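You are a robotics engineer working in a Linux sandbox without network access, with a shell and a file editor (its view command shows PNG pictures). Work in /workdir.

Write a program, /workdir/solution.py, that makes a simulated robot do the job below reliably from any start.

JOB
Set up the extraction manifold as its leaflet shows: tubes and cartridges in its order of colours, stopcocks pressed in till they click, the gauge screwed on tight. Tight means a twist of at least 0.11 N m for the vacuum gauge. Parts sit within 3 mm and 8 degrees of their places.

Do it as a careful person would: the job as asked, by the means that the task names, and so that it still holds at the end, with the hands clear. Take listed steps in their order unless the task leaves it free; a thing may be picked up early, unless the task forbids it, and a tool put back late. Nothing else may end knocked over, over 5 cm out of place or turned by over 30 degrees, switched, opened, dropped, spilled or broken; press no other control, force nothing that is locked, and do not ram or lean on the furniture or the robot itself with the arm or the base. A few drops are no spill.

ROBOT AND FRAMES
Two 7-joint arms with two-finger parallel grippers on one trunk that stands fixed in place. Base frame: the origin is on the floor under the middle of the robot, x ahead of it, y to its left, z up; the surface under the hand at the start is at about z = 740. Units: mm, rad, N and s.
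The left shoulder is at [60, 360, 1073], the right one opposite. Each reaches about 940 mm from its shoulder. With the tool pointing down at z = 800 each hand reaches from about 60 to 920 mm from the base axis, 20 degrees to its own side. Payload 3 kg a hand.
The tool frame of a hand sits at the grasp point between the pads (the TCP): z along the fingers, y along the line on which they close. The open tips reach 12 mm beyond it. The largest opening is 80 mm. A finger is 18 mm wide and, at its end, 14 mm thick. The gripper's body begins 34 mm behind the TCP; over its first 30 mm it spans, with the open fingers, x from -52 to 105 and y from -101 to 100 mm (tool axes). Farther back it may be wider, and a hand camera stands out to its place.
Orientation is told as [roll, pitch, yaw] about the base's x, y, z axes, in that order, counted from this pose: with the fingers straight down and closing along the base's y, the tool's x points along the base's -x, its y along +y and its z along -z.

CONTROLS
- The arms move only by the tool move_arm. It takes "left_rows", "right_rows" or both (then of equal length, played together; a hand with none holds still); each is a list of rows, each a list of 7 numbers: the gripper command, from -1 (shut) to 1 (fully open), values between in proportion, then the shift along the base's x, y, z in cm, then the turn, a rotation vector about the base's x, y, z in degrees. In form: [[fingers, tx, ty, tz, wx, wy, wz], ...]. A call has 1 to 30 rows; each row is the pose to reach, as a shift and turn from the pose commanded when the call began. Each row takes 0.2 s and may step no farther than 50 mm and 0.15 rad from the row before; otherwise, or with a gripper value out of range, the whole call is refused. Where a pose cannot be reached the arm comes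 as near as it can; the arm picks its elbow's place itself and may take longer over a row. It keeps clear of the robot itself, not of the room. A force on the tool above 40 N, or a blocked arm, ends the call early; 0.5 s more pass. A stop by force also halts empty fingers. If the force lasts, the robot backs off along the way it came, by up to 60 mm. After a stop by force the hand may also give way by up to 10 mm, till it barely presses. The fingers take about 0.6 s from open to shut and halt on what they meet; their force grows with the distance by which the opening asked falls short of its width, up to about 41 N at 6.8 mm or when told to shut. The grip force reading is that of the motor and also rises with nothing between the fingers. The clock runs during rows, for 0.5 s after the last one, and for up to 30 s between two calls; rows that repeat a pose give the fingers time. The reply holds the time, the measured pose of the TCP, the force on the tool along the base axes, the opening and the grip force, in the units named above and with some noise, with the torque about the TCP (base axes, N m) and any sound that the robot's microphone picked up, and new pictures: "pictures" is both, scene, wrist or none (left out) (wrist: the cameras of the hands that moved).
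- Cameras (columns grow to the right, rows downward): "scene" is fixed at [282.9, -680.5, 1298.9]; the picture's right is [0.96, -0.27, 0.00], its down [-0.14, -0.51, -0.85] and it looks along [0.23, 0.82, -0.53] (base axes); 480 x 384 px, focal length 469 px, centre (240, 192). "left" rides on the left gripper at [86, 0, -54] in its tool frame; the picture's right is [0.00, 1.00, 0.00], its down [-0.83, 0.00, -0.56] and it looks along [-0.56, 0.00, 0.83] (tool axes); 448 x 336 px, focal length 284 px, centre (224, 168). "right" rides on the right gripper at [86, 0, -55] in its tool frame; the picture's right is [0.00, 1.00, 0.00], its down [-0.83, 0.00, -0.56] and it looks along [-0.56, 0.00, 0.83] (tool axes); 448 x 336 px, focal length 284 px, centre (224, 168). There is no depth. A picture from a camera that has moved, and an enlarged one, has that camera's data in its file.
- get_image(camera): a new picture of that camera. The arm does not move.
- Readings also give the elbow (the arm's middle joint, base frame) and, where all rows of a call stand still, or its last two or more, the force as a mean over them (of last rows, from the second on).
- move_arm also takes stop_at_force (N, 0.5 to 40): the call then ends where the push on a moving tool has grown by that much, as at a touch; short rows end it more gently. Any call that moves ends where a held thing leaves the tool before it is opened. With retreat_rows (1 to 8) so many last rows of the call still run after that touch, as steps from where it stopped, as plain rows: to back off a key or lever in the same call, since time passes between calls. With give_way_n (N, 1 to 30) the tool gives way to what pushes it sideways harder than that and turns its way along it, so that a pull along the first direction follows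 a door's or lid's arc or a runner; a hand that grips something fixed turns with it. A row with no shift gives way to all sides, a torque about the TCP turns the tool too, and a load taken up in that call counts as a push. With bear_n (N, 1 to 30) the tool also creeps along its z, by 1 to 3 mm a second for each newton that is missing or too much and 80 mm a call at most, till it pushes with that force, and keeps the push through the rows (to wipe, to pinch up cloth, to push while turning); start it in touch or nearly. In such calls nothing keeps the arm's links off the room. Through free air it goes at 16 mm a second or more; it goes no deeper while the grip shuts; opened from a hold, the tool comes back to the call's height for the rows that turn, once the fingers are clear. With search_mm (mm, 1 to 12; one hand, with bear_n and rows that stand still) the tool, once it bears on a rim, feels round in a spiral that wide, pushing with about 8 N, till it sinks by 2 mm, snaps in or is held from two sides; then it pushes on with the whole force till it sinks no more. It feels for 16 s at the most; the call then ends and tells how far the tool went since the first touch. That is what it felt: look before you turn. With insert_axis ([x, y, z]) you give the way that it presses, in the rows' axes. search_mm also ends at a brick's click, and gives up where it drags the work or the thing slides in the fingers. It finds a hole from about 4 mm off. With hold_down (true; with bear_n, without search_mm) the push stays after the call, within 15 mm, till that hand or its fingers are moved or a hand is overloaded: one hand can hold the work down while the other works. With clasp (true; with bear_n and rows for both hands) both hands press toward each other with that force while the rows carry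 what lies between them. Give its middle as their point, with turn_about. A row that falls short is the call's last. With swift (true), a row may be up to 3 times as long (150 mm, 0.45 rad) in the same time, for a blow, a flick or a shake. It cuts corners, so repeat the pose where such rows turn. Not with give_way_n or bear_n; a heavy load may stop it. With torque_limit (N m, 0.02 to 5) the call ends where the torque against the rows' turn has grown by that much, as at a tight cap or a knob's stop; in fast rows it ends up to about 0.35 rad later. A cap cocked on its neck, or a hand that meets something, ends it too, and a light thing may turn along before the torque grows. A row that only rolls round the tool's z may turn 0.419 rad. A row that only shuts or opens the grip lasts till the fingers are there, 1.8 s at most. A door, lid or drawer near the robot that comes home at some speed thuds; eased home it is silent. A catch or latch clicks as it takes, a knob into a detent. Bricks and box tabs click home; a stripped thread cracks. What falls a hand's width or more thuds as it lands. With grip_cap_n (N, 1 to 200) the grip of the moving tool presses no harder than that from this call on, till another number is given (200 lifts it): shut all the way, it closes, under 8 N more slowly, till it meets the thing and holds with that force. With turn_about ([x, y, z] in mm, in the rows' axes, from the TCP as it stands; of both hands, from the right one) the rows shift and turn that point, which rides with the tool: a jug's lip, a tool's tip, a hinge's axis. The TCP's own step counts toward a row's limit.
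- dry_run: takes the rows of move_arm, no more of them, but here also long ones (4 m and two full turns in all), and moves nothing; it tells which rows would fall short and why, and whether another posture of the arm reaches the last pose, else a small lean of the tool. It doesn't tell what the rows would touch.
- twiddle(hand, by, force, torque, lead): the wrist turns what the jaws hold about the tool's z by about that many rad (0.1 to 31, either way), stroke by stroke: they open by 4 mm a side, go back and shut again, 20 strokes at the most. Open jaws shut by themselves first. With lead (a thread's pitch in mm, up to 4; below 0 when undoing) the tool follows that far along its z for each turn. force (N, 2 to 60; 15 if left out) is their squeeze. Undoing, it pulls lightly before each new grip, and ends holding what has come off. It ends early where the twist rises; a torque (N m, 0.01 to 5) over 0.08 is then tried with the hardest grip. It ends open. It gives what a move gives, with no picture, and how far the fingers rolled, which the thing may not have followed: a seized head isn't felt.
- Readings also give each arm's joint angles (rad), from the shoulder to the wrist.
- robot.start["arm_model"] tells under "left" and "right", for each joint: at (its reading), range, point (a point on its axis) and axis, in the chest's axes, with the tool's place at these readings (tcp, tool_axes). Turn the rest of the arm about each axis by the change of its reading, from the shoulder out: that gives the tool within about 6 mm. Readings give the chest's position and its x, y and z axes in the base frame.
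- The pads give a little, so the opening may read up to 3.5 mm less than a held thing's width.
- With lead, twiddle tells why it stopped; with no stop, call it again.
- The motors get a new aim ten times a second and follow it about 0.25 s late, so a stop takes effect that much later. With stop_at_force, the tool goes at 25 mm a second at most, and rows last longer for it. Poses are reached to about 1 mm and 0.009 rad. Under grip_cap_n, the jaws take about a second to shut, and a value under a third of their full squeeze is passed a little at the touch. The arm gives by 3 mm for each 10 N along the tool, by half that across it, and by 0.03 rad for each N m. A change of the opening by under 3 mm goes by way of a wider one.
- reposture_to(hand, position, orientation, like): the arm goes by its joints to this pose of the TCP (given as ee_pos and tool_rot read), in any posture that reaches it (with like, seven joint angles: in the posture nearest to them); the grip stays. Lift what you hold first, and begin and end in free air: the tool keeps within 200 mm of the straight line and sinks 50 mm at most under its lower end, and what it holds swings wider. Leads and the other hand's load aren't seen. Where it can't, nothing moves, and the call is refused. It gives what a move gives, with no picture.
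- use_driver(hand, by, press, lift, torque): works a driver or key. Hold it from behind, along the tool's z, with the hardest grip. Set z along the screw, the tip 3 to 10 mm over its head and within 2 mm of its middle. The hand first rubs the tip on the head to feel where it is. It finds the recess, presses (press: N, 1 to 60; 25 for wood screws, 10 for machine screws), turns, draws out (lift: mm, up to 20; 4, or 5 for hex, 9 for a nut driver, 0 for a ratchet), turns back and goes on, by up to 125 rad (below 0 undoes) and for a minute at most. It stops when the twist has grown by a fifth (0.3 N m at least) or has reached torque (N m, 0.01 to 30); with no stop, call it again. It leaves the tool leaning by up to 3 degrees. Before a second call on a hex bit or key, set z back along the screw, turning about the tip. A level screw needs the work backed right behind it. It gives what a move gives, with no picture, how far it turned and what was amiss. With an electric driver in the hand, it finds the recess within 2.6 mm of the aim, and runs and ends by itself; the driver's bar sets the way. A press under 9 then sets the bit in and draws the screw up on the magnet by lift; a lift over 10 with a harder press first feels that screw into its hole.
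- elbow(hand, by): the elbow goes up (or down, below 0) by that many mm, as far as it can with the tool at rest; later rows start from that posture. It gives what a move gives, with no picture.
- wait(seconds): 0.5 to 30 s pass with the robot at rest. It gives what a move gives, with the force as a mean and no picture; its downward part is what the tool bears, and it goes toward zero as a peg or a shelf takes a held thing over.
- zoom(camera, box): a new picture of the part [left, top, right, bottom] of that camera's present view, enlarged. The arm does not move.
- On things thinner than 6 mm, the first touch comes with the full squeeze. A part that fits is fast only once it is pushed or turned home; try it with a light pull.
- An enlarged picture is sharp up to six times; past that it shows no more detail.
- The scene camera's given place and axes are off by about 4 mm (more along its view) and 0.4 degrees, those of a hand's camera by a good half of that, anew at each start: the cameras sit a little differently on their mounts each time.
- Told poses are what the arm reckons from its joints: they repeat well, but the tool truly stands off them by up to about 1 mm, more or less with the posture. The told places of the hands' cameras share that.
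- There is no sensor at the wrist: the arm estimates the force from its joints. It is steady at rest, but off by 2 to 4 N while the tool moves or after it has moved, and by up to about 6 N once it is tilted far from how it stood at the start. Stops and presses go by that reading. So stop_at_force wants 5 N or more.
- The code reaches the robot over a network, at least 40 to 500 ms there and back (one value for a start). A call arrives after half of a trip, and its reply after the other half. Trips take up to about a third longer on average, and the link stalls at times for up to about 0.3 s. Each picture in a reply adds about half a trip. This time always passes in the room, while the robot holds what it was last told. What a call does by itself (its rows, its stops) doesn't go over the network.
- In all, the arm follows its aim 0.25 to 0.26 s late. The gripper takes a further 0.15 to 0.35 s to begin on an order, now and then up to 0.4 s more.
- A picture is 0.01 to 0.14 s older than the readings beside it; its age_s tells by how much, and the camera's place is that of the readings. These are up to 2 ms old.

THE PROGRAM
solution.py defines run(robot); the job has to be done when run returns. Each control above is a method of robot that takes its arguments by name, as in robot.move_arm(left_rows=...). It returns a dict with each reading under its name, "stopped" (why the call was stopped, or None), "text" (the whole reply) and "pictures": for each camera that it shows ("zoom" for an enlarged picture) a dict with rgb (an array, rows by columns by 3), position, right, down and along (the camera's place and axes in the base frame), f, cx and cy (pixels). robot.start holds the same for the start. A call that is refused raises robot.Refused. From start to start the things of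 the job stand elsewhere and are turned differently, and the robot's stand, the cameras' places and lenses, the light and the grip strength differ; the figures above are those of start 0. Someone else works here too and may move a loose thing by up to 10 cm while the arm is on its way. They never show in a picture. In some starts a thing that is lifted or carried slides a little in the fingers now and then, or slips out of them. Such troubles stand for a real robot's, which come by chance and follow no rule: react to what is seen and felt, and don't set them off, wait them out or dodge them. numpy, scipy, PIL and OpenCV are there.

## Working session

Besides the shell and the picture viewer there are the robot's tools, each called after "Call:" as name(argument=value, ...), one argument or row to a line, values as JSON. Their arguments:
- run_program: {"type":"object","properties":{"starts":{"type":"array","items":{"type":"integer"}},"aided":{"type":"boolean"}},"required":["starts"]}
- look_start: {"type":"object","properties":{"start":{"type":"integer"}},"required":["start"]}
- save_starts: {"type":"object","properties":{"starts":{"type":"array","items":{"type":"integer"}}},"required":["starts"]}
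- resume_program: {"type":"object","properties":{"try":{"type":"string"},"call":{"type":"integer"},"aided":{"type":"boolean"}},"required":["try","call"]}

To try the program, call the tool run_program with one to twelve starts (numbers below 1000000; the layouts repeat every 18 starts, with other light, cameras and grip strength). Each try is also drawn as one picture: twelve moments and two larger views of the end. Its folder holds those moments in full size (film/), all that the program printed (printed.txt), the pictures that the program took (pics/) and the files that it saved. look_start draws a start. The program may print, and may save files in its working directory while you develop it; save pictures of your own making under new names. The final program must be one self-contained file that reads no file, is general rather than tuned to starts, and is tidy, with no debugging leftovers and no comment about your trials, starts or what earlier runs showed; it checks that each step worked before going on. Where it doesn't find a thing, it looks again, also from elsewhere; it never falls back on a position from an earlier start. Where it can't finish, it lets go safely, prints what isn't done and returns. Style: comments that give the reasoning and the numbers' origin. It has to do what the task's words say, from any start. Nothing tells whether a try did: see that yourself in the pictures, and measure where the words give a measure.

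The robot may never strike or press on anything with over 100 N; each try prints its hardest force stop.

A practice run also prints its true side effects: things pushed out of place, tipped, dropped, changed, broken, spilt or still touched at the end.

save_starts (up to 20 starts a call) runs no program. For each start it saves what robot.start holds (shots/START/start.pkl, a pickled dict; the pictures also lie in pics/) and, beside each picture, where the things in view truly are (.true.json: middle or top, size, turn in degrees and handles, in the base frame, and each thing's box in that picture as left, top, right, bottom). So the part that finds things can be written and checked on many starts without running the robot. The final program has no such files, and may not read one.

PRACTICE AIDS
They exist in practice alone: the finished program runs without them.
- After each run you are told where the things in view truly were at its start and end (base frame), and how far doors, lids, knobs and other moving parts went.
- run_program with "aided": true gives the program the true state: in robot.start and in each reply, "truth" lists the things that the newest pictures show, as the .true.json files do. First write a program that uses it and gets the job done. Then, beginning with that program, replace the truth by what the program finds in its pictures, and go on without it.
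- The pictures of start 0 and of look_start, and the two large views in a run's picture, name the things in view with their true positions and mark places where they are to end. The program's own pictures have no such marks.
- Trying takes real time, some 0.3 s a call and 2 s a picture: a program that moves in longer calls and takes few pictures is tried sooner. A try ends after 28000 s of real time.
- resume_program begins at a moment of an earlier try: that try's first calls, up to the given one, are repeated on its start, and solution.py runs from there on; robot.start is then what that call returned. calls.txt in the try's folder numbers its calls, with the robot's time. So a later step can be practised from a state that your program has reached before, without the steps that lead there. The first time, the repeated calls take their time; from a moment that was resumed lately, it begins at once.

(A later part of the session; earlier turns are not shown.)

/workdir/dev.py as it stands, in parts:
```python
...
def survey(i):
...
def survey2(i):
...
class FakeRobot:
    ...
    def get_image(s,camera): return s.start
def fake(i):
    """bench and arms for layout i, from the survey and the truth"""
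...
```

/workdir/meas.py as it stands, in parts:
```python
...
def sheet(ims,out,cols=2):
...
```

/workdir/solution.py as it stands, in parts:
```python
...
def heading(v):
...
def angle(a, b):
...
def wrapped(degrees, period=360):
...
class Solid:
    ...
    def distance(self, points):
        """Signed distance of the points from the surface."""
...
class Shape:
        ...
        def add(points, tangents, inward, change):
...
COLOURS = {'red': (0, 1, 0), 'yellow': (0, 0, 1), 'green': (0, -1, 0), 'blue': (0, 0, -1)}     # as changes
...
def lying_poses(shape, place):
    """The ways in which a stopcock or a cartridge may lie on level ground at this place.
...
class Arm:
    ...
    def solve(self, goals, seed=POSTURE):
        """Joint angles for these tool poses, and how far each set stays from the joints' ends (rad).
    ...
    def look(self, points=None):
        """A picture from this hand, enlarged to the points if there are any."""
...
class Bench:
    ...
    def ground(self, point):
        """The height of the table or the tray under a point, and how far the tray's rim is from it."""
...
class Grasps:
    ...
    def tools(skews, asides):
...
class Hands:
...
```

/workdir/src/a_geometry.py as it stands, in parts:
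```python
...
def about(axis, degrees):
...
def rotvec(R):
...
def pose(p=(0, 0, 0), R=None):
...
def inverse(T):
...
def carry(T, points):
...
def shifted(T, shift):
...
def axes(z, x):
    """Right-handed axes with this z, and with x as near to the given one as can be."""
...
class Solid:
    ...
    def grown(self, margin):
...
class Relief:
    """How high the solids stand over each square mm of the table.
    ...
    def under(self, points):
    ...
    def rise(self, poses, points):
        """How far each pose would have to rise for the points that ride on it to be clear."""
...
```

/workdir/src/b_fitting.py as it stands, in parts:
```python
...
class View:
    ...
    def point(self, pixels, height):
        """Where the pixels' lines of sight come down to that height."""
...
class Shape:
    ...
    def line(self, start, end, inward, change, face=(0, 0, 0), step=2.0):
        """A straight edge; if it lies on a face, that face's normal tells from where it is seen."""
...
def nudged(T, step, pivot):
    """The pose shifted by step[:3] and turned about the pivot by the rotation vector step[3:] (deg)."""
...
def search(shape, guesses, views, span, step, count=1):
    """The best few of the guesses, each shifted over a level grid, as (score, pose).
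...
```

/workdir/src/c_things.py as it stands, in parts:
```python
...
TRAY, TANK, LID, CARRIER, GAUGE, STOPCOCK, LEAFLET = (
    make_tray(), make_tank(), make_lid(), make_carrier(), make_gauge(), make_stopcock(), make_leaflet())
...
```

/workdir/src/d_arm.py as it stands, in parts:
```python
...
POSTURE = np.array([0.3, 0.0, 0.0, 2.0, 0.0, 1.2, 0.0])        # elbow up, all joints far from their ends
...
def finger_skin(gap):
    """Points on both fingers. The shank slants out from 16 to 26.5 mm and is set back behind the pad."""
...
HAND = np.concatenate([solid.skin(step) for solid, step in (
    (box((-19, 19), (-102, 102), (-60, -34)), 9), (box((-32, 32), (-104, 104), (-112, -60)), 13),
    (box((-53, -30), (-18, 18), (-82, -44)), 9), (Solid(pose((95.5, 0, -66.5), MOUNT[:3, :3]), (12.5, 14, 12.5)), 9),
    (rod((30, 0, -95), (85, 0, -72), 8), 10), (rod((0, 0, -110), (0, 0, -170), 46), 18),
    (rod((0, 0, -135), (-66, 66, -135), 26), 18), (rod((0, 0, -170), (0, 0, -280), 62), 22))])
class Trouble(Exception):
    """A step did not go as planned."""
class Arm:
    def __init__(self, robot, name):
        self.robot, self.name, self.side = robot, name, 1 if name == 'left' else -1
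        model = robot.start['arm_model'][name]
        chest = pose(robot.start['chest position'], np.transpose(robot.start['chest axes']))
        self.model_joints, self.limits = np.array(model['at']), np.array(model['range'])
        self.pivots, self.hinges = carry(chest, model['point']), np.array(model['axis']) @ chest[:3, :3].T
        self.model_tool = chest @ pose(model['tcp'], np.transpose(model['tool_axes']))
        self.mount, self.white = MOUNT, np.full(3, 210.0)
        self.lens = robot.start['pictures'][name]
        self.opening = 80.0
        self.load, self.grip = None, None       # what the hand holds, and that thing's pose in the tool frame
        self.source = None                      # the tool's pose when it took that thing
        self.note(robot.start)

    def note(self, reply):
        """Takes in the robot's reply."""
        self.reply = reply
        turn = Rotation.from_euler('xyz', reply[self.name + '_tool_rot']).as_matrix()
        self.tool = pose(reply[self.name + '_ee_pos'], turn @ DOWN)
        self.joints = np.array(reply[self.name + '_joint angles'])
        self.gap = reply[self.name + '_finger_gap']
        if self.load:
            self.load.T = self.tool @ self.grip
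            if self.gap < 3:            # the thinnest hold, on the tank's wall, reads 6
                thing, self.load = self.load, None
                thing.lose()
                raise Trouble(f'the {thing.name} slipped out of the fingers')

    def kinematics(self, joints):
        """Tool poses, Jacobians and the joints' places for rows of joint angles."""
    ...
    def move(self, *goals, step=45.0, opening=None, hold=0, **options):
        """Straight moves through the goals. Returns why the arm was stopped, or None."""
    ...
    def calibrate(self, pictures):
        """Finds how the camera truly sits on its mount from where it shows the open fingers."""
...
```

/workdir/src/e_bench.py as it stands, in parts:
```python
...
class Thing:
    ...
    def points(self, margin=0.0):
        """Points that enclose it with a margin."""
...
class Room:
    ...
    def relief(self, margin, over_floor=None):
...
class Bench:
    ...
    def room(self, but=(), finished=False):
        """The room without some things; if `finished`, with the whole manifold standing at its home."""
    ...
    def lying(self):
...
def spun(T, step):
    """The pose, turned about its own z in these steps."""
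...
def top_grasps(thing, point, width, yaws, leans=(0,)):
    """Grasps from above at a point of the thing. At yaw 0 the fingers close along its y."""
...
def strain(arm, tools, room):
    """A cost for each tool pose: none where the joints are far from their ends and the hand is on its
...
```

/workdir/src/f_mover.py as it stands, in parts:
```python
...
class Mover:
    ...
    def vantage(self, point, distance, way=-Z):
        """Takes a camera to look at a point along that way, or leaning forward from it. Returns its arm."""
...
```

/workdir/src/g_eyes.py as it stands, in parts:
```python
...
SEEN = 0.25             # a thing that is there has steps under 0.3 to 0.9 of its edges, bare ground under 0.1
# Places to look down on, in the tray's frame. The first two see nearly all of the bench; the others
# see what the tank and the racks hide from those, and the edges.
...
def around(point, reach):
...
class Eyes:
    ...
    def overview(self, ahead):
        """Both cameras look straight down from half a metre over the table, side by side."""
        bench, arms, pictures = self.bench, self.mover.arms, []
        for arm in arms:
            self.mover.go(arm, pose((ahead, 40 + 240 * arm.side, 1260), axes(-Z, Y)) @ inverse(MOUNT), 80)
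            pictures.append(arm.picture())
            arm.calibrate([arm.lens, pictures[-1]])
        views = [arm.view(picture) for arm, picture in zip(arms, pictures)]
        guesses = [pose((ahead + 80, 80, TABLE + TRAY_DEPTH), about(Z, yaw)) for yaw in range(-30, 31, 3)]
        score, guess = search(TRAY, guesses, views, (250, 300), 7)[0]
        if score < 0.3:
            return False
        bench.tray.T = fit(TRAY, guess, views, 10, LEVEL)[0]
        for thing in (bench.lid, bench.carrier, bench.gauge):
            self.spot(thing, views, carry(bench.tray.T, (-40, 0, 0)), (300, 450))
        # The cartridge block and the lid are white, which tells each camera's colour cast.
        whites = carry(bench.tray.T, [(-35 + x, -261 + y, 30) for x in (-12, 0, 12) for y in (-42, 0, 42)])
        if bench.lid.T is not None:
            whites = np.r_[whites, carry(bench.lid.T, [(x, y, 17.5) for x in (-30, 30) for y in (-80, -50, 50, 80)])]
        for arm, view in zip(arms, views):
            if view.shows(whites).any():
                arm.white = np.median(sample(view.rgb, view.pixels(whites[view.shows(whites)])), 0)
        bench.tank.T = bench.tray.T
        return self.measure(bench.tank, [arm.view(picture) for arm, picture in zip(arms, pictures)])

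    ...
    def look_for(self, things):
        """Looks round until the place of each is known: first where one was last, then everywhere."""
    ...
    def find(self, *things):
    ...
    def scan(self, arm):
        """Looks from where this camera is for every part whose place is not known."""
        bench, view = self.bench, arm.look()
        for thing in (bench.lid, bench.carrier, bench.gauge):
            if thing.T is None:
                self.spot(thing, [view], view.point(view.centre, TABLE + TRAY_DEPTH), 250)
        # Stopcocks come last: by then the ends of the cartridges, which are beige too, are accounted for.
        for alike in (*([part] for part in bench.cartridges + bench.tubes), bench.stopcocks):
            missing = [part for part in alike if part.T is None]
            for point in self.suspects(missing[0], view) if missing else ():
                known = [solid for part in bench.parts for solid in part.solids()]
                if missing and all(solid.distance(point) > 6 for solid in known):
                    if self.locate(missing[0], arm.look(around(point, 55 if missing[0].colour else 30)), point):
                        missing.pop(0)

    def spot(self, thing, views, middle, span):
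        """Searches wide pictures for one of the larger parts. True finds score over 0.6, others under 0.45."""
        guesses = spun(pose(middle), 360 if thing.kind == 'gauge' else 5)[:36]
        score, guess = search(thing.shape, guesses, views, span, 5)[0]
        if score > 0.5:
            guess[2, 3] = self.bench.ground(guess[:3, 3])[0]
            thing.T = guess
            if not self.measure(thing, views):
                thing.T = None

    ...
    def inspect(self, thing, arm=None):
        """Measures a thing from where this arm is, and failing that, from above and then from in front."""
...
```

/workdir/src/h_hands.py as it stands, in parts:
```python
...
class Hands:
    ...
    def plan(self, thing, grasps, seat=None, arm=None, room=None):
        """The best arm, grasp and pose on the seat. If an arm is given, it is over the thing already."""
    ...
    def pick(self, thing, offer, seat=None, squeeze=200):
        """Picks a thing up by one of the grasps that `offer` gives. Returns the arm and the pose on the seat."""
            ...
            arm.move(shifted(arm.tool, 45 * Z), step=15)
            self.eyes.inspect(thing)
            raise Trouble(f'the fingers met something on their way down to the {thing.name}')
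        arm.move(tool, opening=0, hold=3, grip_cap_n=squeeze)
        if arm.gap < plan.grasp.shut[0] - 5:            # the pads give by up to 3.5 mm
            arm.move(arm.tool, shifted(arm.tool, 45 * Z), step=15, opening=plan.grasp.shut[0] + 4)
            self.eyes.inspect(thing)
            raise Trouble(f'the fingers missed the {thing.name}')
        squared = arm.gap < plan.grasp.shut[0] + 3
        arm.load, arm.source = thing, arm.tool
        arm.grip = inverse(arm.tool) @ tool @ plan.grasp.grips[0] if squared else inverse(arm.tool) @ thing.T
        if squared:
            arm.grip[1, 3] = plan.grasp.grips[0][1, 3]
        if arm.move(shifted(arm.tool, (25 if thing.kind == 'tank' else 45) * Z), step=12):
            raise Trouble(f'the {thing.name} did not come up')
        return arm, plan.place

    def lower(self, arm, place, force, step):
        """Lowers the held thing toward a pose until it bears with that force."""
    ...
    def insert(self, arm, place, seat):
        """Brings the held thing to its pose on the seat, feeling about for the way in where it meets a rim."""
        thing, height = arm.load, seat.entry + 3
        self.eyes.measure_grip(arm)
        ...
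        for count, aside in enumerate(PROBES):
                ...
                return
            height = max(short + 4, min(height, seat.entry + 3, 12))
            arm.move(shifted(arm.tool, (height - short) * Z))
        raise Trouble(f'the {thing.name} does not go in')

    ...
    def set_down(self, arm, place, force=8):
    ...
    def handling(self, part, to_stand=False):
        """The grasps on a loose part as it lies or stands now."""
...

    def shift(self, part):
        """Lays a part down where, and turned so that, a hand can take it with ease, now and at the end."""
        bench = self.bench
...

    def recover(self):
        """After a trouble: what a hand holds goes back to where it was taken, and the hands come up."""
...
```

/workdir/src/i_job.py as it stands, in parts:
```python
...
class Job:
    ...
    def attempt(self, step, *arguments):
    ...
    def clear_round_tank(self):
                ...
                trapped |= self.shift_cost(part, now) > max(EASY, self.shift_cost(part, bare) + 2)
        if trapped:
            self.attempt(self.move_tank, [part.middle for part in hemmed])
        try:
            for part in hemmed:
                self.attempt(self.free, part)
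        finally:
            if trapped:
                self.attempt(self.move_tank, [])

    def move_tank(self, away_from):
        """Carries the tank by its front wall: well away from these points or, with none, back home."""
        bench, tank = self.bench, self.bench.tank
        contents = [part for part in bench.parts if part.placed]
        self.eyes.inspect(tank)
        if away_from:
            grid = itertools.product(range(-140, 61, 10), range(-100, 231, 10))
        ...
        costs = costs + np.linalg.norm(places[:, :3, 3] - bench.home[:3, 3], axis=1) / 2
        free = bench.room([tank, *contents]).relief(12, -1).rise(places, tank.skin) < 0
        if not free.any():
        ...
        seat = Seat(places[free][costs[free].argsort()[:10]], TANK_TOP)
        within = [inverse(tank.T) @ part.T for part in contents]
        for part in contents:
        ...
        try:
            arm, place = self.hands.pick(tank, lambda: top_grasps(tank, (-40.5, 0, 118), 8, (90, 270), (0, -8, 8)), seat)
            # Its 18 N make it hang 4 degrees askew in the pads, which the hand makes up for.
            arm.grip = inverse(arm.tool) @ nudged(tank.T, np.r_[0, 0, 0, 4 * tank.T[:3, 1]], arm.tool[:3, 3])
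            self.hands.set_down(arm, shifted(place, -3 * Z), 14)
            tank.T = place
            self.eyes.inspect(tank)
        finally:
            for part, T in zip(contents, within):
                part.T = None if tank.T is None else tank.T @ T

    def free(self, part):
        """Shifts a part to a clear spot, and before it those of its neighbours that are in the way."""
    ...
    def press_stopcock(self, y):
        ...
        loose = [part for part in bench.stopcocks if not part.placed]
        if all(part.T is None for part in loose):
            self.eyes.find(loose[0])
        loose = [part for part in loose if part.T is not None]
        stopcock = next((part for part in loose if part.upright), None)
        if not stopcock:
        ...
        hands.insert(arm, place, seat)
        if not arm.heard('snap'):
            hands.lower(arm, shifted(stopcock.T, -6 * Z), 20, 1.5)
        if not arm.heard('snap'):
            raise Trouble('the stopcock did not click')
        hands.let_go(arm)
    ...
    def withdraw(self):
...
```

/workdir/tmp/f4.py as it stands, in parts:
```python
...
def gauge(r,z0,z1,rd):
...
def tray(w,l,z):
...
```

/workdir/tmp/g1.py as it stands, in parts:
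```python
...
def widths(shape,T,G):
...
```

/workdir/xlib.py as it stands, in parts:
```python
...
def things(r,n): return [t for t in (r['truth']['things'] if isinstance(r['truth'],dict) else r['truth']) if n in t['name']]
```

```bash
cd /workdir && python - <<'EOF'
def sub(p,a,b):
    s=open(p).read(); assert s.count(a)==1,(p,a,s.count(a)); open(p,'w').write(s.replace(a,b))
sub('src/d_arm.py','''        self.source = None                      # the tool's pose when it took that thing
''','''        self.source = None                      # the tool's pose when it took that thing
        self.snapped = False                    # whether a snap has been heard since
''')
sub('src/d_arm.py','''        if self.load:
            self.load.T = self.tool @ self.grip
''','''        if self.load:
            self.snapped |= any(line.startswith('heard') and 'snap' in line for line in reply['text'].splitlines())
            self.load.T = self.tool @ self.grip
''')
sub('src/h_hands.py','''        squared = arm.gap < plan.grasp.shut[0] + 3
        arm.load, arm.source = thing, arm.tool
        arm.grip = inverse(arm.tool) @ tool @ plan.grasp.grips[0] if squared else inverse(arm.tool) @ thing.T
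        if squared:
            arm.grip[1, 3] = plan.grasp.grips[0][1, 3]
''','''        arm.load, arm.source, arm.snapped = thing, arm.tool, False
        if arm.gap < plan.grasp.shut[0] + 3:            # the pads have squared and centred it
            arm.grip = shifted(plan.grasp.grips[0], carry(inverse(arm.tool), tool[:3, 3]) * (1, 0, 1))
        else:
            arm.grip = inverse(arm.tool) @ thing.T
''')
sub('src/h_hands.py','''            height = max(short + 4, min(height, seat.entry + 3, 12))
            arm.move(shifted(arm.tool, (height - short) * Z))
''','''            height = short + 5
            arm.move(shifted(arm.tool, 5 * Z))
''')
sub('src/i_job.py','''        if not arm.heard('snap'):
            hands.lower(arm, shifted(stopcock.T, -6 * Z), 20, 1.5)
        if not arm.heard('snap'):
''','''        if not arm.snapped:
            hands.lower(arm, shifted(stopcock.T, -6 * Z), 20, 1.5)
        if not arm.snapped:
''')
sub('src/i_job.py','''        if all(part.T is None for part in loose):
            self.eyes.find(loose[0])
        loose = [part for part in loose if part.T is not None]
''','''        self.eyes.look_for(loose)
        loose = [part for part in loose if part.T is not None]
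        if not loose:
            raise Trouble('no loose stopcock is to be seen')
''')
sub('src/i_job.py','''        if trapped:
            self.attempt(self.move_tank, [part.middle for part in hemmed])
        try:
            for part in hemmed:
                self.attempt(self.free, part)
        finally:
            if trapped:
                self.attempt(self.move_tank, [])

    def move_tank(self, away_from):
        """Carries the tank by its front wall: well away from these points or, with none, back home."""
        bench, tank = self.bench, self.bench.tank
        contents = [part for part in bench.parts if part.placed]
        self.eyes.inspect(tank)
''','''        within = {part: inverse(bench.tank.T) @ part.T for part in contents[1:]}
        if trapped:
            self.attempt(self.move_tank, within, [part.middle for part in hemmed])
        try:
            for part in hemmed:
                self.attempt(self.free, part)
        finally:
            if trapped:
                self.attempt(self.move_tank, within, [])

    def move_tank(self, within, away_from):
        """Carries the tank by its front wall: well away from these points or, with none, back home.

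        `within` gives the poses, in the tank, of the parts that ride along.
        """
        bench, tank = self.bench, self.bench.tank
        self.eyes.find(tank)
        for part in within:
            part.T = None
''')
sub('src/i_job.py','''        free = bench.room([tank, *contents]).relief''','''        free = bench.room([tank]).relief''')
s=open('src/i_job.py').read()
a=s.index("        within = [inverse(tank.T) @ part.T for part in contents]"); b=s.index("    def free(self, part):")
s=s[:a]+'''        arm, place = self.hands.pick(tank, lambda: top_grasps(tank, (-40.5, 0, 118), 8, (90, 270), (0, -8, 8)), seat)
        # Its 18 N make it hang 4 degrees askew in the pads, which the hand makes up for.
        arm.grip = inverse(arm.tool) @ nudged(tank.T, np.r_[0, 0, 0, 4 * tank.T[:3, 1]], arm.tool[:3, 3])
        self.hands.set_down(arm, shifted(place, -3 * Z), 14)
        tank.T = place
        self.eyes.inspect(tank)
        for part, T in within.items():
            part.T = tank.T @ T

'''+s[b:]
open('src/i_job.py','w').write(s)
sub('src/g_eyes.py','''        for thing in (bench.lid, bench.carrier, bench.gauge):
            if thing.T is None:
                self.spot(''','''        for thing in (bench.tank, bench.lid, bench.carrier, bench.gauge):
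            if thing.T is None and not thing.placed:
                self.spot(''')
sub('src/g_eyes.py','''            missing = [part for part in alike if part.T is None]''','''            missing = [part for part in alike if part.T is None and not part.placed]''')
EOF
cat > tmp/l2.py <<'EOF'
import sys; sys.path.insert(0,'/workdir')
from dev import *
for i in range(0,18,2):
    s=survey2(i); V=s['V']; o=[]
    # calibration from start + overview
    r=FakeRobot(s['start'])
    for h,n in(('left','overL'),('right','overR')):
        a=Arm(r,h); d=s['views'][n]; a.calibrate([a.lens,d]); e=inverse(s['M'][h])@a.mount
        o.append(f"{(a.mount-s['M'][h])[:3,3].round(1)} {np.degrees(rotvec(e[:3,:3])).round(2)}")
    for n in ('B','overL','A'):
        v=V[n]; m=v.point(v.centre,746); r=[]
        for sh,k in((TANK,'tank'),(LID,'lid'),(CARRIER,'carrier'),(GAUGE,'gauge')):
            sc,T=search(sh,spun(pose(m),360 if k=='gauge' else 5)[:36] if k!='tank' else [pose(m,about(Z,a)) for a in range(-30,31,5)],[v],250,5)[0]
            r.append(f"{k[0]}{sc*100:.0f}{'' if np.linalg.norm((T-s[k])[:2,3])<15 else 'x'}")
        o.append(n+':'+','.join(r))
    print(i,*o,flush=True)
EOF
python tmp/l2.py
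```

```text
0 [-0.5 -0.   0.3] [ 0.   -0.04  0.01] [-0.3  0.   0.3] [-0.04  0.03 -0.01] B:t51,l85,c59,g88 overL:t49,l87,c78,g56x A:t24x,l47x,c36x,g88
2 [-0.3 -0.   0.3] [-0.02  0.01  0.01] [-0.3  0.   0.4] [-0.05 -0.03 -0.02] B:t47,l85,c63,g67x overL:t46,l87,c81,g85 A:t24x,l41x,c38x,g65x
4 [-0.3  0.   0.3] [ 0.01 -0.01  0.01] [-0.2  0.1  0.3] [-0.06 -0.02  0.04] B:t41,l63,c50,g66x overL:t41,l87,c76,g88 A:t23x,l44x,c32x,g84
6 [-0.2 -0.1  0.2] [-0.02 -0.01 -0.06] [-0.2  0.   0.3] [-0.05 -0.03 -0.04] B:t41,l82,c61,g87 overL:t36,l86,c76,g86 A:t23x,l43x,c34x,g69x
8 [-0.3 -0.   0.3] [-0.04 -0.01  0.02] [-0.3  0.   0.3] [-0.03 -0.06 -0.03] B:t46,l66,c56,g90 overL:t21x,l86,c78,g87 A:t21x,l41x,c38x,g66x
10 [-0.4  0.1  0.4] [-0.01 -0.08 -0.09] [-0.5  0.1  0.4] [-0.04 -0.01  0.08] B:t41,l62,c59,g68x overL:t35,l85,c78,g83 A:t23x,l43x,c37x,g82
12 [-0.4 -0.   0.3] [-0.02  0.03  0.01] [-0.3  0.1  0.4] [-0.05 -0.02 -0.05] B:t43,l85,c61,g86 overL:t26x,l87,c80,g89 A:t24x,l42x,c35x,g65x
14 [-0.2 -0.1  0.2] [0.   0.03 0.03] [-0.2  0.1  0.2] [-0.02 -0.07 -0.05] B:t41,l84,c55,g80 overL:t41,l85,c66,g85 A:t28x,l44x,c38x,g86
16 [-0.3 -0.   0.3] [-0.01  0.01  0.01] [-0.2  0.1  0.3] [-0.05 -0.03 -0.02] B:t42,l83,c61,g57x overL:t22x,l87,c75,g48x A:t27x,l48x,c35x,g67x
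```

```bash
cd /workdir && python - <<'EOF'
def sub(p,a,b):
    s=open(p).read(); assert s.count(a)==1,(p,a,s.count(a)); open(p,'w').write(s.replace(a,b))
sub('src/g_eyes.py','''        """Searches wide pictures for one of the larger parts. True finds score over 0.6, others under 0.45."""
        guesses = spun(pose(middle), 360 if thing.kind == 'gauge' else 5)[:36]
        score, guess = search(thing.shape, guesses, views, span, 5)[0]
        if score > 0.5:
''','''        """Searches wide pictures for one of the larger things."""
        yaws, least = SEARCHES[thing.kind]
        guesses = [pose(middle, self.bench.tray.T[:3, :3] @ about(Z, yaw)) for yaw in yaws]
        score, guess = search(thing.shape, guesses, views, span, 5)[0]
        if score > least:
''')
sub('src/g_eyes.py','''# Places to look down on,''','''# The yaws at which a larger thing is looked for, and a score between those of true and of false finds.
SEARCHES = {'tank': (range(-30, 31, 5), 0.35), 'lid': (range(0, 180, 5), 0.55),
            'carrier': (range(0, 180, 5), 0.45), 'gauge': ((0,), 0.75)}
# Places to look down on,''')
EOF
cat > devlog.py <<'EOF'


# ---- development only ----
import pickle as _pickle, time as _time, base64 as _b64, traceback as _tb
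np.set_printoptions(suppress=True, precision=2, linewidth=220)
class D: calls=0; last=0; t=0; truth=[]; pics=0; state=None; skip=(); t0=_time.process_time(); out=None; bench=None
def log(*a):
    if D.out is None: D.out=open('log.txt','w')
    print(f'[{D.calls} {D.t:.0f}s]',*a,file=D.out,flush=True)
def keep(name, *things): _pickle.dump(things, open(name + '.pkl', 'wb'))
def vdump(v): return dict(rgb=v.rgb, f=v.f, cx=v.centre[0], cy=v.centre[1], camera=v.camera, clear=v.clear)
def extra(r): return [l[:150] for l in r['text'].split('\n') if l and not l.startswith(('left', 'right', 'chest', 'time', 'picture', 'zoom'))]
def say(a, what=''):
    log(f"{what} {a.name} p{a.tool[:3,3].round(1)} z{a.tool[:3,2].round(2)} F{a.reply[a.name+'_contact_force']} gap {a.gap} gf {a.reply[a.name+'_grasp_force']}")
class Spy:
    def __init__(s,r): s.r=r; s.start=r.start; s.Refused=r.Refused
    def __getattr__(s,n):
        def f(*a,**k):
            r=getattr(s.r,n)(*a,**k); D.calls+=1
            if n!='zoom': D.last=D.calls
            if n in('zoom','get_image'): D.pics+=1
            D.t=r.get('time',D.t); D.truth=r.get('truth') or D.truth
            if n not in('zoom','get_image') and extra(r): log('     !',n,extra(r))
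            return r
        return f
_C={'stopcock':(5,0,8),'cartridge':(0,0,29.5),'tank':(0,-29,66),'lid':(0,0,21.5),'carrier':(0,0,56),'gauge':(0,0,16),'tube':(0,0,50)}
def vs(thing,T=None):
    T=thing.T if T is None else T
    if T is None: return 'None'
    c=carry(T,_C[thing.kind]); key={'tube':'collection'}.get(thing.kind,thing.kind); L=[t for t in D.truth if key in t['name']]
    s=f'at {c.round(0)} tilt {angle(T[:3,2],Z):.0f}'
    if L:
        t=min(L,key=lambda t:np.linalg.norm(t['centre']-c)); s+=f" ERR {(c-t['centre']).round(1)} ttilt {t['tilt']}"
        if thing.kind in('tank','lid','carrier'): s+=f" dyaw {wrapped(heading(T[:3,1])-t['yaw'],180):.1f}"
    return s
def wrap(cls,name):
    def deco(g):
        f=getattr(cls,name); setattr(cls,name,lambda self,*a,**k:g(f,self,*a,**k))
    return deco
_fit=fit; _shares=[]
def fit(*a,**k):
    T,q=_fit(*a,**k); _shares.append(round(q,2)); return T,q
def _views(tag,thing,views,T0):
    keep(f'v{D.calls:04d}_{tag}',thing.kind,thing.colour,T0,thing.T,[vdump(v) for v in views],[(a.white,a.tool,a.grip) for a in D.arms],[(s.T,s.half,s.round) for s in D.bench.room([thing]).solids])
@wrap(Eyes,'measure')
def _(f,self,thing,views):
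    T0=thing.T; _shares.clear(); r=f(self,thing,views); _views('measure',thing,views,T0)
    log(f'  measure {thing.name} {_shares} moved {(thing.T-T0)[:3,3].round(1)} {np.degrees(rotvec(thing.T[:3,:3]@T0[:3,:3].T)).round(0)}',vs(thing)); return r
@wrap(Eyes,'locate')
def _(f,self,thing,view,point):
    _shares.clear(); r=f(self,thing,view,point); _views('locate',thing,[view],pose(point)); log(f'  locate {thing.name} {_shares} p {point.round(0)}',vs(thing)); return r
@wrap(Eyes,'measure_grip')
def _(f,self,arm):
    th=arm.load; T0=th.T; _shares.clear(); look=arm.look; V=[]
    arm.look=lambda *a:(V.append(look(*a)),V[-1])[1]
    f(self,arm); del arm.look; _views('grip',th,V,T0); R=arm.tool[:3,:3].T
    log(f'  grip {th.name} {_shares} slid {(R@(carry(th.T,th.core)-carry(T0,th.core))).round(1)} {np.degrees(R@rotvec(th.T[:3,:3]@T0[:3,:3].T)).round(0)}',vs(th))
@wrap(Hands,'plan')
def _(f,self,thing,grasps,seat=None,arm=None,room=None):
    p=f(self,thing,grasps,seat,arm,room)
    if arm and p.arm: g=p.grasp; log(f'  grasp {thing.name} {arm.name} cost {p.cost:.1f} toolz {g.tools[0][:3,2].round(2)} w {g.widths[0]:.0f} axis {g.grips[0][:3,2].round(2)} at {g.grips[0][:3,3].round(1)}')
    return p
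@wrap(Hands,'pick')
def _(f,self,thing,*a):
    log('PICK',thing.name); r=f(self,thing,*a); say(r[0],'  holds'); return r
@wrap(Hands,'lower')
def _(f,self,arm,place,force,step):
    th=arm.load; r=f(self,arm,place,force,step); say(arm,f'  lower {th.name} off {(th.T-place)[:3,3].round(1)}'); return r
@wrap(Hands,'shift')
def _(f,self,part):
    log('SHIFT',part.name); return f(self,part)
@wrap(Arm,'swing')
def _(f,self,*a):
    log('  swing',self.name); return f(self,*a)
@wrap(Hands,'recover')
def _(f,self):
    log('TROUBLE',_tb.format_exc().strip().split('\n')[-1]); return f(self)
def _things(b): return [b.tray,b.leaflet,b.tank,*b.parts]
@wrap(Job,'attempt')
def _(f,self,step,*a):
    b=self.bench; name=step.__name__; key=(name,)+tuple(getattr(x,'colour',x) for x in a if not isinstance(x,(dict,list)))
    if name in D.skip: return None
    if name not in('move_tank','free'):
        if key in self.done: return None if self.done[key] is None else b.parts[self.done[key]]
        keep(f'state{D.last:04d}',dict(things=[(t.T,t.last,t.placed) for t in _things(b)],order=b.order,home=b.home,seed=self.hands.seed,done=self.done,
            arms=[(x.mount,x.white,x.opening,x in self.mover.parked) for x in self.mover.arms],calls=D.last))
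    log('STEP',*key,f'state{D.last} cpu {_time.process_time()-D.t0:.0f} pics {D.pics}')
    r=f(self,step,*a)
    if name not in('move_tank','free'): self.done[key]=None if r is None else b.parts.index(r)
    return r
@wrap(Job,'clear_round_tank')
def _(f,self):
    if not self.bench.lid.placed and 'cleared' not in self.done: f(self); self.done['cleared']=None
@wrap(Job,'__init__')
def _(f,self,robot):
    if D.state:
        r=robot.get_image(camera='left'); robot.start=dict(robot.start,pictures={'left':r['pictures']['left'],'right':robot.get_image(camera='right')['pictures']['right']})
    f(self,robot); self.done={}; D.bench=self.bench; D.arms=self.mover.arms
    if D.state:
        s=_pickle.loads(_b64.b64decode(D.state))[0]; b=self.bench
        for t,x in zip(_things(b),s['things']): t.T,t.last,t.placed=x
        b.order,b.home,self.hands.seed,self.done=s['order'],s['home'],s['seed'],s['done']; D.calls+=s['calls']
        for a,x in zip(self.mover.arms,s['arms']):
            a.mount,a.white,a.opening=x[:3]
            if x[3]: self.mover.parked.add(a)
        self.eyes.survey=lambda:None
_run=run
def run(robot):
    try: _run(Spy(robot))
    except Exception: log(_tb.format_exc()); print(_tb.format_exc()[-700:])
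    print(f'robot {D.t:.0f}s cpu {_time.process_time()-D.t0:.0f}s calls {D.calls} pics {D.pics}')
EOF
cat > build.sh <<'EOF'
#!/bin/bash
# build.sh: clean program. build.sh dev [state.pkl|-] ['extra python']: with logging, optionally resuming from a saved state
cd /workdir
cat src/*.py > solution.py
if [ -n "$1" ]; then
  cat devlog.py >> solution.py
  if [ -n "$2" ] && [ "$2" != "-" ]; then echo "D.state='$(base64 -w0 $2)'" >> solution.py; fi
  if [ -n "$3" ]; then if [ -f "$3" ]; then cat "$3" >> solution.py; else echo "$3" >> solution.py; fi; fi
fi
python -c "import ast;ast.parse(open('solution.py').read())" && wc -l solution.py
EOF
cat > sim.py <<'EOF'
"""Kinematic dry run of the job's planning with perfect sight. usage: sim.py layouts... (>=100: random layout)"""
import sys; sys.path.insert(0,'/workdir')
from dev import *
import traceback
class Rob(FakeRobot):
    class Refused(Exception): pass
    def twiddle(s,**k): return None
S=type('S',(),{})
def move(self,*goals,step=45.,opening=None,hold=0,**o):
    if opening is not None: self.opening=min(opening,80); self.gap=self.opening if opening>0 else S.shut
    last=self.tool; room=S.b.room([self.load]) if 'stop_at_force' not in o else None
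    for g in goals:
        S.t+=.2*(int(max(np.linalg.norm((g-last)[:3,3])/step,np.linalg.norm(rotvec(g[:3,:3]@last[:3,:3].T))/.135))+1); last=g
        j,m=self.solve([g],self.joints)
        if m[0]<0: j,m=self.solve([g]); S.notes.append('IK!' if m[0]<0 else 'ik')
        self.joints=j[0]
    S.t+=.8+.2*hold; self.tool=goals[-1]; self.snapped=True
    if self.load: self.load.T=self.tool@self.grip
Arm.move=move
def swing(self,g,j): self.tool,self.joints=g,j; S.notes.append('swing'); S.t+=3
Arm.swing=swing; Arm.look=lambda s,p=None:None
_note=Arm.note
def note(s,r):
    if r is None: s.reply={'stopped':'rose to the torque'}
    else: _note(s,r)
Arm.note=note
Eyes.survey=lambda s:None; Eyes.measure=lambda s,t,v:True; Eyes.measure_grip=lambda s,a:None
def locate(s,part,v,p):
    yaw=heading(part.T[:3,2]); c=[T for T in lying_poses(part,np.r_[p[:2],s.bench.ground(p)[0]])]
    part.T=min(c,key=lambda T:np.linalg.norm(T[:3,:3]-part.T[:3,:3])); return True
Eyes.locate=locate
_plan=Hands.plan
def plan(s,thing,grasps,seat=None,arm=None,room=None):
    p=_plan(s,thing,grasps,seat,arm,room)
    if arm and p.arm:
        S.shut=p.grasp.shut[0]; stand=thing.slender and not thing.upright and seat
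        if thing.kind in('tank','gauge') or p.cost>3 or (thing.slender and not thing.upright): S.notes.append(f"{'~' if seat is None else ''}{thing.kind[0] if thing.slender else thing.kind[:4]}{arm.name[0].upper()}{p.cost:.0f}")
    return p
Hands.plan=plan
def scatter(b,rnd):
    P=b.stopcocks+b.cartridges
    for p in P+[b.gauge]: p.T=None
    while True:
        q=carry(b.tray.T,(rnd.uniform(-225,-60),rnd.uniform(-350,200),0)); q[2],rim=b.ground(q); b.gauge.T=pose(q)
        if rim>12 and min(s.distance(b.gauge.points()).min() for s in b.room([b.gauge]).solids)>5: break
    for p in P:
        while True:
            q=carry(b.tray.T,(rnd.uniform(-235,150),rnd.uniform(-470,110),0)); q[2]=b.ground(q)[0]
            c=list(lying_poses(p,q)); p.T=c[rnd.integers(len(c))]
            if b.ground(p.points())[1].min()>3 and min(s.distance(p.points()).min() for s in b.room([p]).solids)>3: break
for i in map(int,sys.argv[1:]):
    b,A,s=fake(i%18); t0=time.time(); job=Job(Rob(s['start'])); S.notes=[]; S.t=0
    if i>=100: scatter(b,np.random.default_rng(i))
    for x in (job,job.mover,job.eyes,job.hands): x.bench=b
    S.b=b; b.order=list(COLOURS); b.home=b.tank.T
    try: job.do(); job.withdraw(); r='ok'
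    except Trouble as e: r='FAIL '+str(e)+' '+str([(p.name,(p.middle-b.tray.T[:3,3])[:2].round(),round(heading(p.T[:3,2]))) for p in b.lying()])
    except Exception: r=traceback.format_exc()
    print(i,b.tray.T[:2,3].round(),r,f'cpu {time.time()-t0:.0f} t {S.t:.0f}',*S.notes,flush=True)
EOF
export OMP_NUM_THREADS=1 OPENBLAS_NUM_THREADS=1; (timeout 550 python sim.py 2 0 > tmp/o1.txt 2>&1 & timeout 550 python sim.py 15 12 > tmp/o2.txt 2>&1; wait); cat tmp/o1.txt tmp/o2.txt
```

```text
Trouble: there is no clear spot for the red cartridge.
Trouble: there is no clear spot for the red cartridge.
Trouble: there is no clear spot for the red cartridge.
Trouble: there is no clear spot for the red cartridge.
Trouble: there is no clear spot for the red cartridge.
2 [550. 108.] FAIL it went wrong 5 times over [('stopcock', array([-234.,  -99.]), -65), ('stopcock', array([-135.,  -70.]), -160), ('stopcock', array([-112., -398.]), 101), ('stopcock', array([-182., -317.]), -101), ('red cartridge', array([-68.,  13.]), 60), ('yellow cartridge', array([-197., -226.]), 118), ('green cartridge', array([-82., 108.]), -6), ('blue cartridge', array([  74., -113.]), -112)] cpu 66 t 343 tankR3 ~sL2 ~cL2 ~cL2 ~cL2 ~cL2 ~cL2 tankR3
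0 [550. 108.] ok cpu 85 t 705 sR4 sL5 sL7 ~sL4 sR2 ~cR9 cR2 cR4 ~cR9 cR6 ~cL5 cL2 swing IK! IK! IK! IK! gaugR2
15 [500. 208.] ok cpu 77 t 654 carrL4 sR3 sR3 sL3 sL5 ~sR2 sR2 sL4 cR3 cL2 cR5 cL3 gaugR3
12 [600.   8.] ok cpu 92 t 793 tankL2 ~sR2 ~cR2 tankL2 sR2 sL4 sR2 sL4 ~sR6 sR3 ~sR6 sR2 sL4 cR3 cL2 IK! IK! IK! IK! cR6 cR2 gaugR2
```

```bash
cd /workdir && python - <<'EOF'
import sys; sys.path.insert(0,'/workdir')
from dev import *
ims=[]
for i in (2,7,12,15):
    s=survey(i); ims+= [s['V']['overL'].rgb,s['V']['overR'].rgb]
sheet(ims,'tmp/a.png',4)
print(Arm(FakeRobot(s['start']),'left').limits.T)
EOF
```

```text
[[-2.86 -1.73 -2.86  0.1  -2.86 -0.58 -3.65]
 [ 2.86  1.73  2.86  3.04  2.86  3.12  2.08]]
```

View /workdir/tmp/a.png

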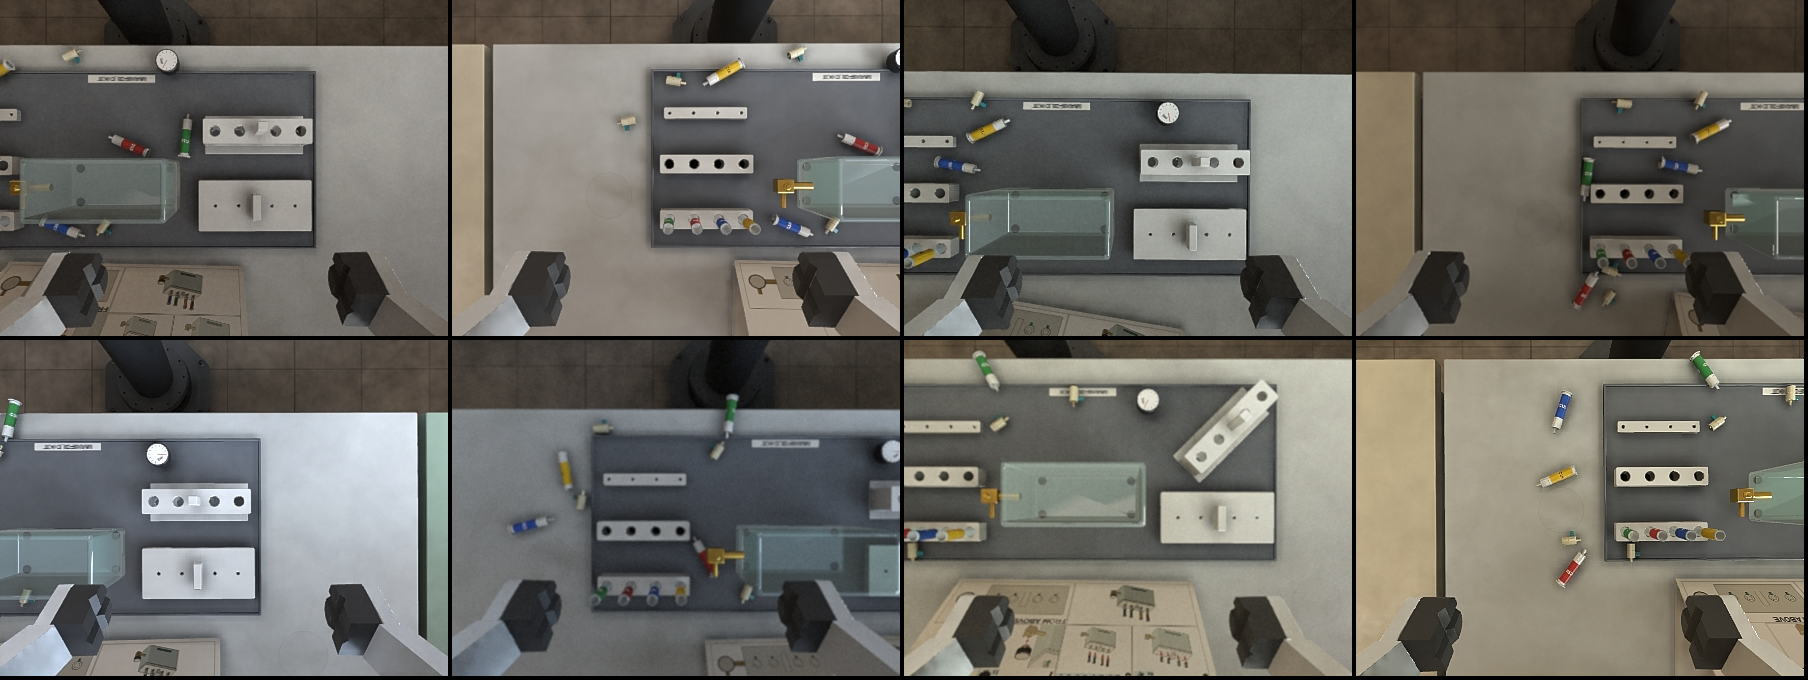

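```bash
cd /workdir && python - <<'EOF'
def sub(p,a,b):
    s=open(p).read(); assert s.count(a)==1,(p,a,s.count(a)); open(p,'w').write(s.replace(a,b))
s=open('src/h_hands.py').read()
a=s.index("    def shift(self, part):"); b=s.index("    def recover(self):")
s=s[:a]+'''    def clear_spot(self, arm):
        """Where to lay the held part, and turned how, for a hand to take it with ease, now and at the end."""
        bench, part = self.bench, arm.load
        room = bench.room([part], finished=True)
        # The tray, less its margins, and the table for 180 mm on either side of it.
        grid = np.stack(np.meshgrid(np.arange(-160, 81, 20), np.arange(-540, 521, 20), [0]), -1).reshape(-1, 3)
        places = carry(bench.tray.T, grid)
        places[:, 2], rims = bench.ground(places)
        # Half a cartridge is 40 mm: so much and more is kept from the rim and from all other things.
        places = places[(rims > 45) & (Relief([solid.grown(60) for solid in room.solids], 0).under(places) == 0)]
        lowest = min(part.points()[:, 2].min(), carry(arm.tool, finger_skin(arm.gap))[:, 2].min())
        later = self.handling(part, True)
        later = inverse(later.grips[later.costs.argmin()])
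        places = places[np.argsort(np.linalg.norm(places - part.middle, axis=1))]
        for lot in np.split(places, range(60, len(places), 60)):            # the nearest first
            drops = np.reshape([nudged(part.T, np.r_[(place - part.middle)[:2], place[2] + 1 - lowest, 0, 0, yaw], part.middle)
                                for place in lot for yaw in range(0, 360, 30)], (-1, 4, 4))
            for tool in (inverse(arm.grip), later):
                drops = drops[room.relief(15, 2).rise(drops @ tool, HAND) < 0]
            costs = (strain(arm, drops @ inverse(arm.grip), room)
                     + np.min([strain(hand, drops @ later, room) for hand in self.mover.arms], 0)
                     + np.linalg.norm(drops[:, :3, 3] - part.middle, axis=1) / 150)
            if (costs < 6).any():
                return drops[costs.argmin()]
        raise Trouble(f'there is no clear spot for the {part.name}')

    def shift(self, part):
        """Lays a part down elsewhere, and finds how it lies there."""
        arm, _ = self.pick(part, lambda: self.handling(part))
        self.set_down(arm, self.clear_spot(arm))
        point = part.middle
        if part.slender:            # it has rolled or swung as the pads let go
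            arm = self.mover.vantage(point, 220)
            if not self.eyes.locate(part, arm.look(around(point, 60)), point):
                part.last = point
                raise Trouble(f'the {part.name} did not stay where it was laid')

'''+s[b:]
open('src/h_hands.py','w').write(s)
sub('sim.py',"S.notes.append('IK!' if m[0]<0 else 'ik')","S.notes.append(f'IK!{sys._getframe(1).f_code.co_name}{g[:3,3].round()}{g[:3,2].round(1)}' if m[0]<0 else 'ik')")
EOF
export OMP_NUM_THREADS=1 OPENBLAS_NUM_THREADS=1; (timeout 570 python sim.py 2 0 1 3 4 5 > tmp/o1.txt 2>&1 & timeout 570 python sim.py 12 6 7 8 9 10 > tmp/o2.txt 2>&1; wait); cat tmp/o1.txt tmp/o2.txt
```

```text
2 [550. 108.] ok cpu 126 t 752 tankR3 ~sL2 ~cL2 ~cL2 tankR3 sL2 sR2 sR4 sL4 sL5 cR2 cL7 cL2 cL2 swing IK!let_go[586.   6. 964.][-0.7  0.4 -0.7] IK!let_go[586.   6. 984.][-0.7  0.4 -0.7] IK!let_go[ 586.    6. 1024.][-0.7  0.4 -0.7] IK!go[ 586.    6. 1024.][-0.7  0.4 -0.7] gaugR2
0 [550. 108.] ok cpu 119 t 707 sR4 sL5 sL7 ~sL4 sR2 ~cR9 cR2 cR4 ~cR9 cR6 ~cL5 cR2 gaugR2
Trouble: no hand has room to take the gauge.
Trouble: no hand has room to take the gauge.
Trouble: no hand has room to take the gauge.
Trouble: no hand has room to take the gauge.
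Trouble: no hand has room to take the gauge.
1 [550. 108.] FAIL it went wrong 5 times over [] cpu 122 t 721 sR3 sL4 ~sR2 sR2 sR4 swing ~sL2 sL2 ~sL4 sL2 ~cR5 cR2 cL7 cL2 ~cR5 cR2
3 [500.  58.] ok cpu 105 t 676 sR7 sL4 ~sL4 sL2 ~sL5 sL2 ~cR2 ~sR5 sR2 sL4 cL7 IK!go[ 333. -327. 1130.][ 0.1  0.1 -1. ] swing IK!go[ 465.   82. 1130.][ 1.   0.1 -0.1] swing cL3 cL10 cR2 gaugR2
12 [600.   8.] ok cpu 132 t 787 tankL2 ~sR2 ~cR2 tankL2 sR2 sL4 sR2 sL4 ~sR6 sR3 ~sR6 sR2 sL4 cR2 cL2 IK!let_go[632.  -6. 967.][-0.8 -0.4 -0.5] IK!let_go[632.  -6. 987.][-0.8 -0.4 -0.5] IK!let_go[ 632.   -6. 1027.][-0.8 -0.4 -0.5] IK!go[ 632.   -6. 1027.][-0.8 -0.4 -0.5] cR6 cR2 gaugR2
6 [600. 108.] ok cpu 112 t 746 tankL2 ~sL2 tankL2 sL2 ~sR5 sR2 sR4 sL9 ~sR5 sR2 sR4 cR7 IK!let_go[627. 115. 959.][-0.7  0.6 -0.3] IK!let_go[627. 115. 979.][-0.7  0.6 -0.3] IK!let_go[ 627.  115. 1019.][-0.7  0.6 -0.3] IK!go[ 627.  115. 1019.][-0.7  0.6 -0.3] cL2 IK!let_go[635.  88. 968.][-0.8 -0.2 -0.5] IK!let_go[635.  88. 988.][-0.8 -0.2 -0.5] IK!let_go[ 635.   88. 1028.][-0.8 -0.2 -0.5] IK!go[ 635.   88. 1130.][-0.8 -0.2 -0.5] swing cL2 cL7 gaugR2
7 [600. 158.] ok cpu 86 t 621 sL2 sR7 sL7 ~sR7 sR2 sL4 cL2 cR2 cR6 cR6 gaugR3
8 [650.  58.] ok cpu 126 t 789 tankL2 ~cL2 tankL2 sL2 ~sR6 sR2 sL3 ~sR8 sR3 ~cR3 ~sR5 sR2 sL3 cL2 IK!let_go[696. 104. 967.][-0.7 -0.4 -0.6] IK!let_go[696. 104. 987.][-0.7 -0.4 -0.6] IK!let_go[ 696.  104. 1027.][-0.7 -0.4 -0.6] IK!go[ 696.  104. 1130.][-0.7 -0.4 -0.6] swing cL3 cL7 cR2 gaugR2
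Trouble: no hand has room to take the gauge.
Trouble: no hand has room to take the gauge.
Trouble: no hand has room to take the gauge.
Trouble: no hand has room to take the gauge.
Trouble: no hand has room to take the gauge.
9 [500.   8.] FAIL it went wrong 5 times over [] cpu 103 t 685 sR2 sL5 sR3 sL5 ~sL5 sL2 ~sR6 sR2 sL5 cL2 cR4 swing IK!go[493. -21. 984.][ 1. -0.  0.] IK!insert[493. -21. 973.][ 1. -0.  0.] ik cL2 ~cL3 cR3
```

```bash
cd /workdir && python - <<'EOF'
import sys; sys.path.insert(0,'/workdir')
from dev import *
b,A,s=fake(9); a=A[0]
q=np.tile(POSTURE,(12,1)); q[:,3]=np.linspace(.1,1.2,12); P=a.kinematics(q)[2]
print(np.linalg.norm(P[:,:,5]-P[:,:,1],axis=1).round(), P[0].T)
for z,x in(((1,0,0),Z),((1,0,0),-Z),((1,0,-1),Z),((1,0,-1),-Z),((0,-1,0),Z),((0,-1,0),-Z),((0,1,-.5),-Z),((-1,0,-1),-Z),((1,-1,0),-Z),((1,1,-.3),-Z)):
    for p in((500,0,970),(600,150,970)):
        j,m=a.solve([pose(p,axes(z,x))]); print(z,x[2],p,j[0],m)
EOF
```

```text
[707. 713. 717. 719. 719. 718. 715. 710. 703. 694. 684. 672.] [[  59.66  360.02 1073.  ]
 [  59.66  360.02 1073.  ]
 [  59.6   360.05 1388.99]
 [ 138.52  335.72 1389.04]
 [  96.76  348.49 1779.4 ]
 [  96.76  348.49 1779.4 ]
 [ 172.76  325.1  1892.74]]
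(1, 0, 0) 1.0 (500, 0, 970) [ 0.89  0.25  0.07  2.44 -2.15  1.32 -0.39] [0.6]
(1, 0, 0) 1.0 (600, 150, 970) [ 0.56  0.2  -0.04  2.5  -2.58  1.18 -0.23] [0.29]
(1, 0, 0) -1.0 (500, 0, 970) [ 0.43  0.28  0.52  2.45 -2.2   1.41 -3.58] [0.06]
(1, 0, 0) -1.0 (600, 150, 970) [-1.29 -1.73  1.84  2.55  0.32 -0.58  1.57] [-1.]
(1, 0, -1) 1.0 (500, 0, 970) [ 0.67  0.1   0.05  2.34 -1.45  0.49 -1.15] [0.7]
(1, 0, -1) 1.0 (600, 150, 970) [ 0.3   0.13 -0.    2.29 -1.77  0.21 -1.16] [0.75]
(1, 0, -1) -1.0 (500, 0, 970) [ 0.6   0.1   0.12  2.34 -1.46  0.5   1.99] [0.08]
(1, 0, -1) -1.0 (600, 150, 970) [ 0.3   0.13 -0.    2.29 -1.77  0.21  1.98] [0.09]
(0, -1, 0) 1.0 (500, 0, 970) [0.33 0.31 0.04 2.34 1.89 1.39 0.46] [0.7]
(0, -1, 0) 1.0 (600, 150, 970) [ 0.01  0.46 -0.    2.11  1.58  1.57  0.58] [0.93]
(0, -1, 0) -1.0 (500, 0, 970) [ 0.44  0.31 -0.08  2.34  1.91  1.42 -2.67] [0.7]
(0, -1, 0) -1.0 (600, 150, 970) [ 0.09  0.46 -0.09  2.11  1.6   1.6  -2.56] [0.93]
(0, 1, -0.5) -1.0 (500, 0, 970) [ 0.87  0.73  0.07  1.37 -0.66  1.98 -3.72] [-0.07]
(0, 1, -0.5) -1.0 (600, 150, 970) [ 0.62  0.61  0.03  1.6  -0.82  1.75 -3.84] [-0.19]
(-1, 0, -1) -1.0 (500, 0, 970) [ 0.51  0.59  0.04  1.49  0.36  1.75 -2.66] [0.99]
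(-1, 0, -1) -1.0 (600, 150, 970) [ 0.27  0.72  0.02  1.28  0.21  1.91 -2.86] [0.79]
(1, -1, 0) -1.0 (500, 0, 970) [ 1.12  0.47 -0.51  2.87 -0.12 -0.58  0.21] [-1.]
(1, -1, 0) -1.0 (600, 150, 970) [ 0.39  0.21 -0.18  2.49  2.53  1.22 -2.86] [0.33]
(1, 1, -0.3) -1.0 (500, 0, 970) [ 0.89  0.47  0.17  1.97 -1.29  1.63 -3.81] [-0.16]
(1, 1, -0.3) -1.0 (600, 150, 970) [ 0.59  0.35  0.1   2.16 -1.54  1.38 -3.79] [-0.14]
```

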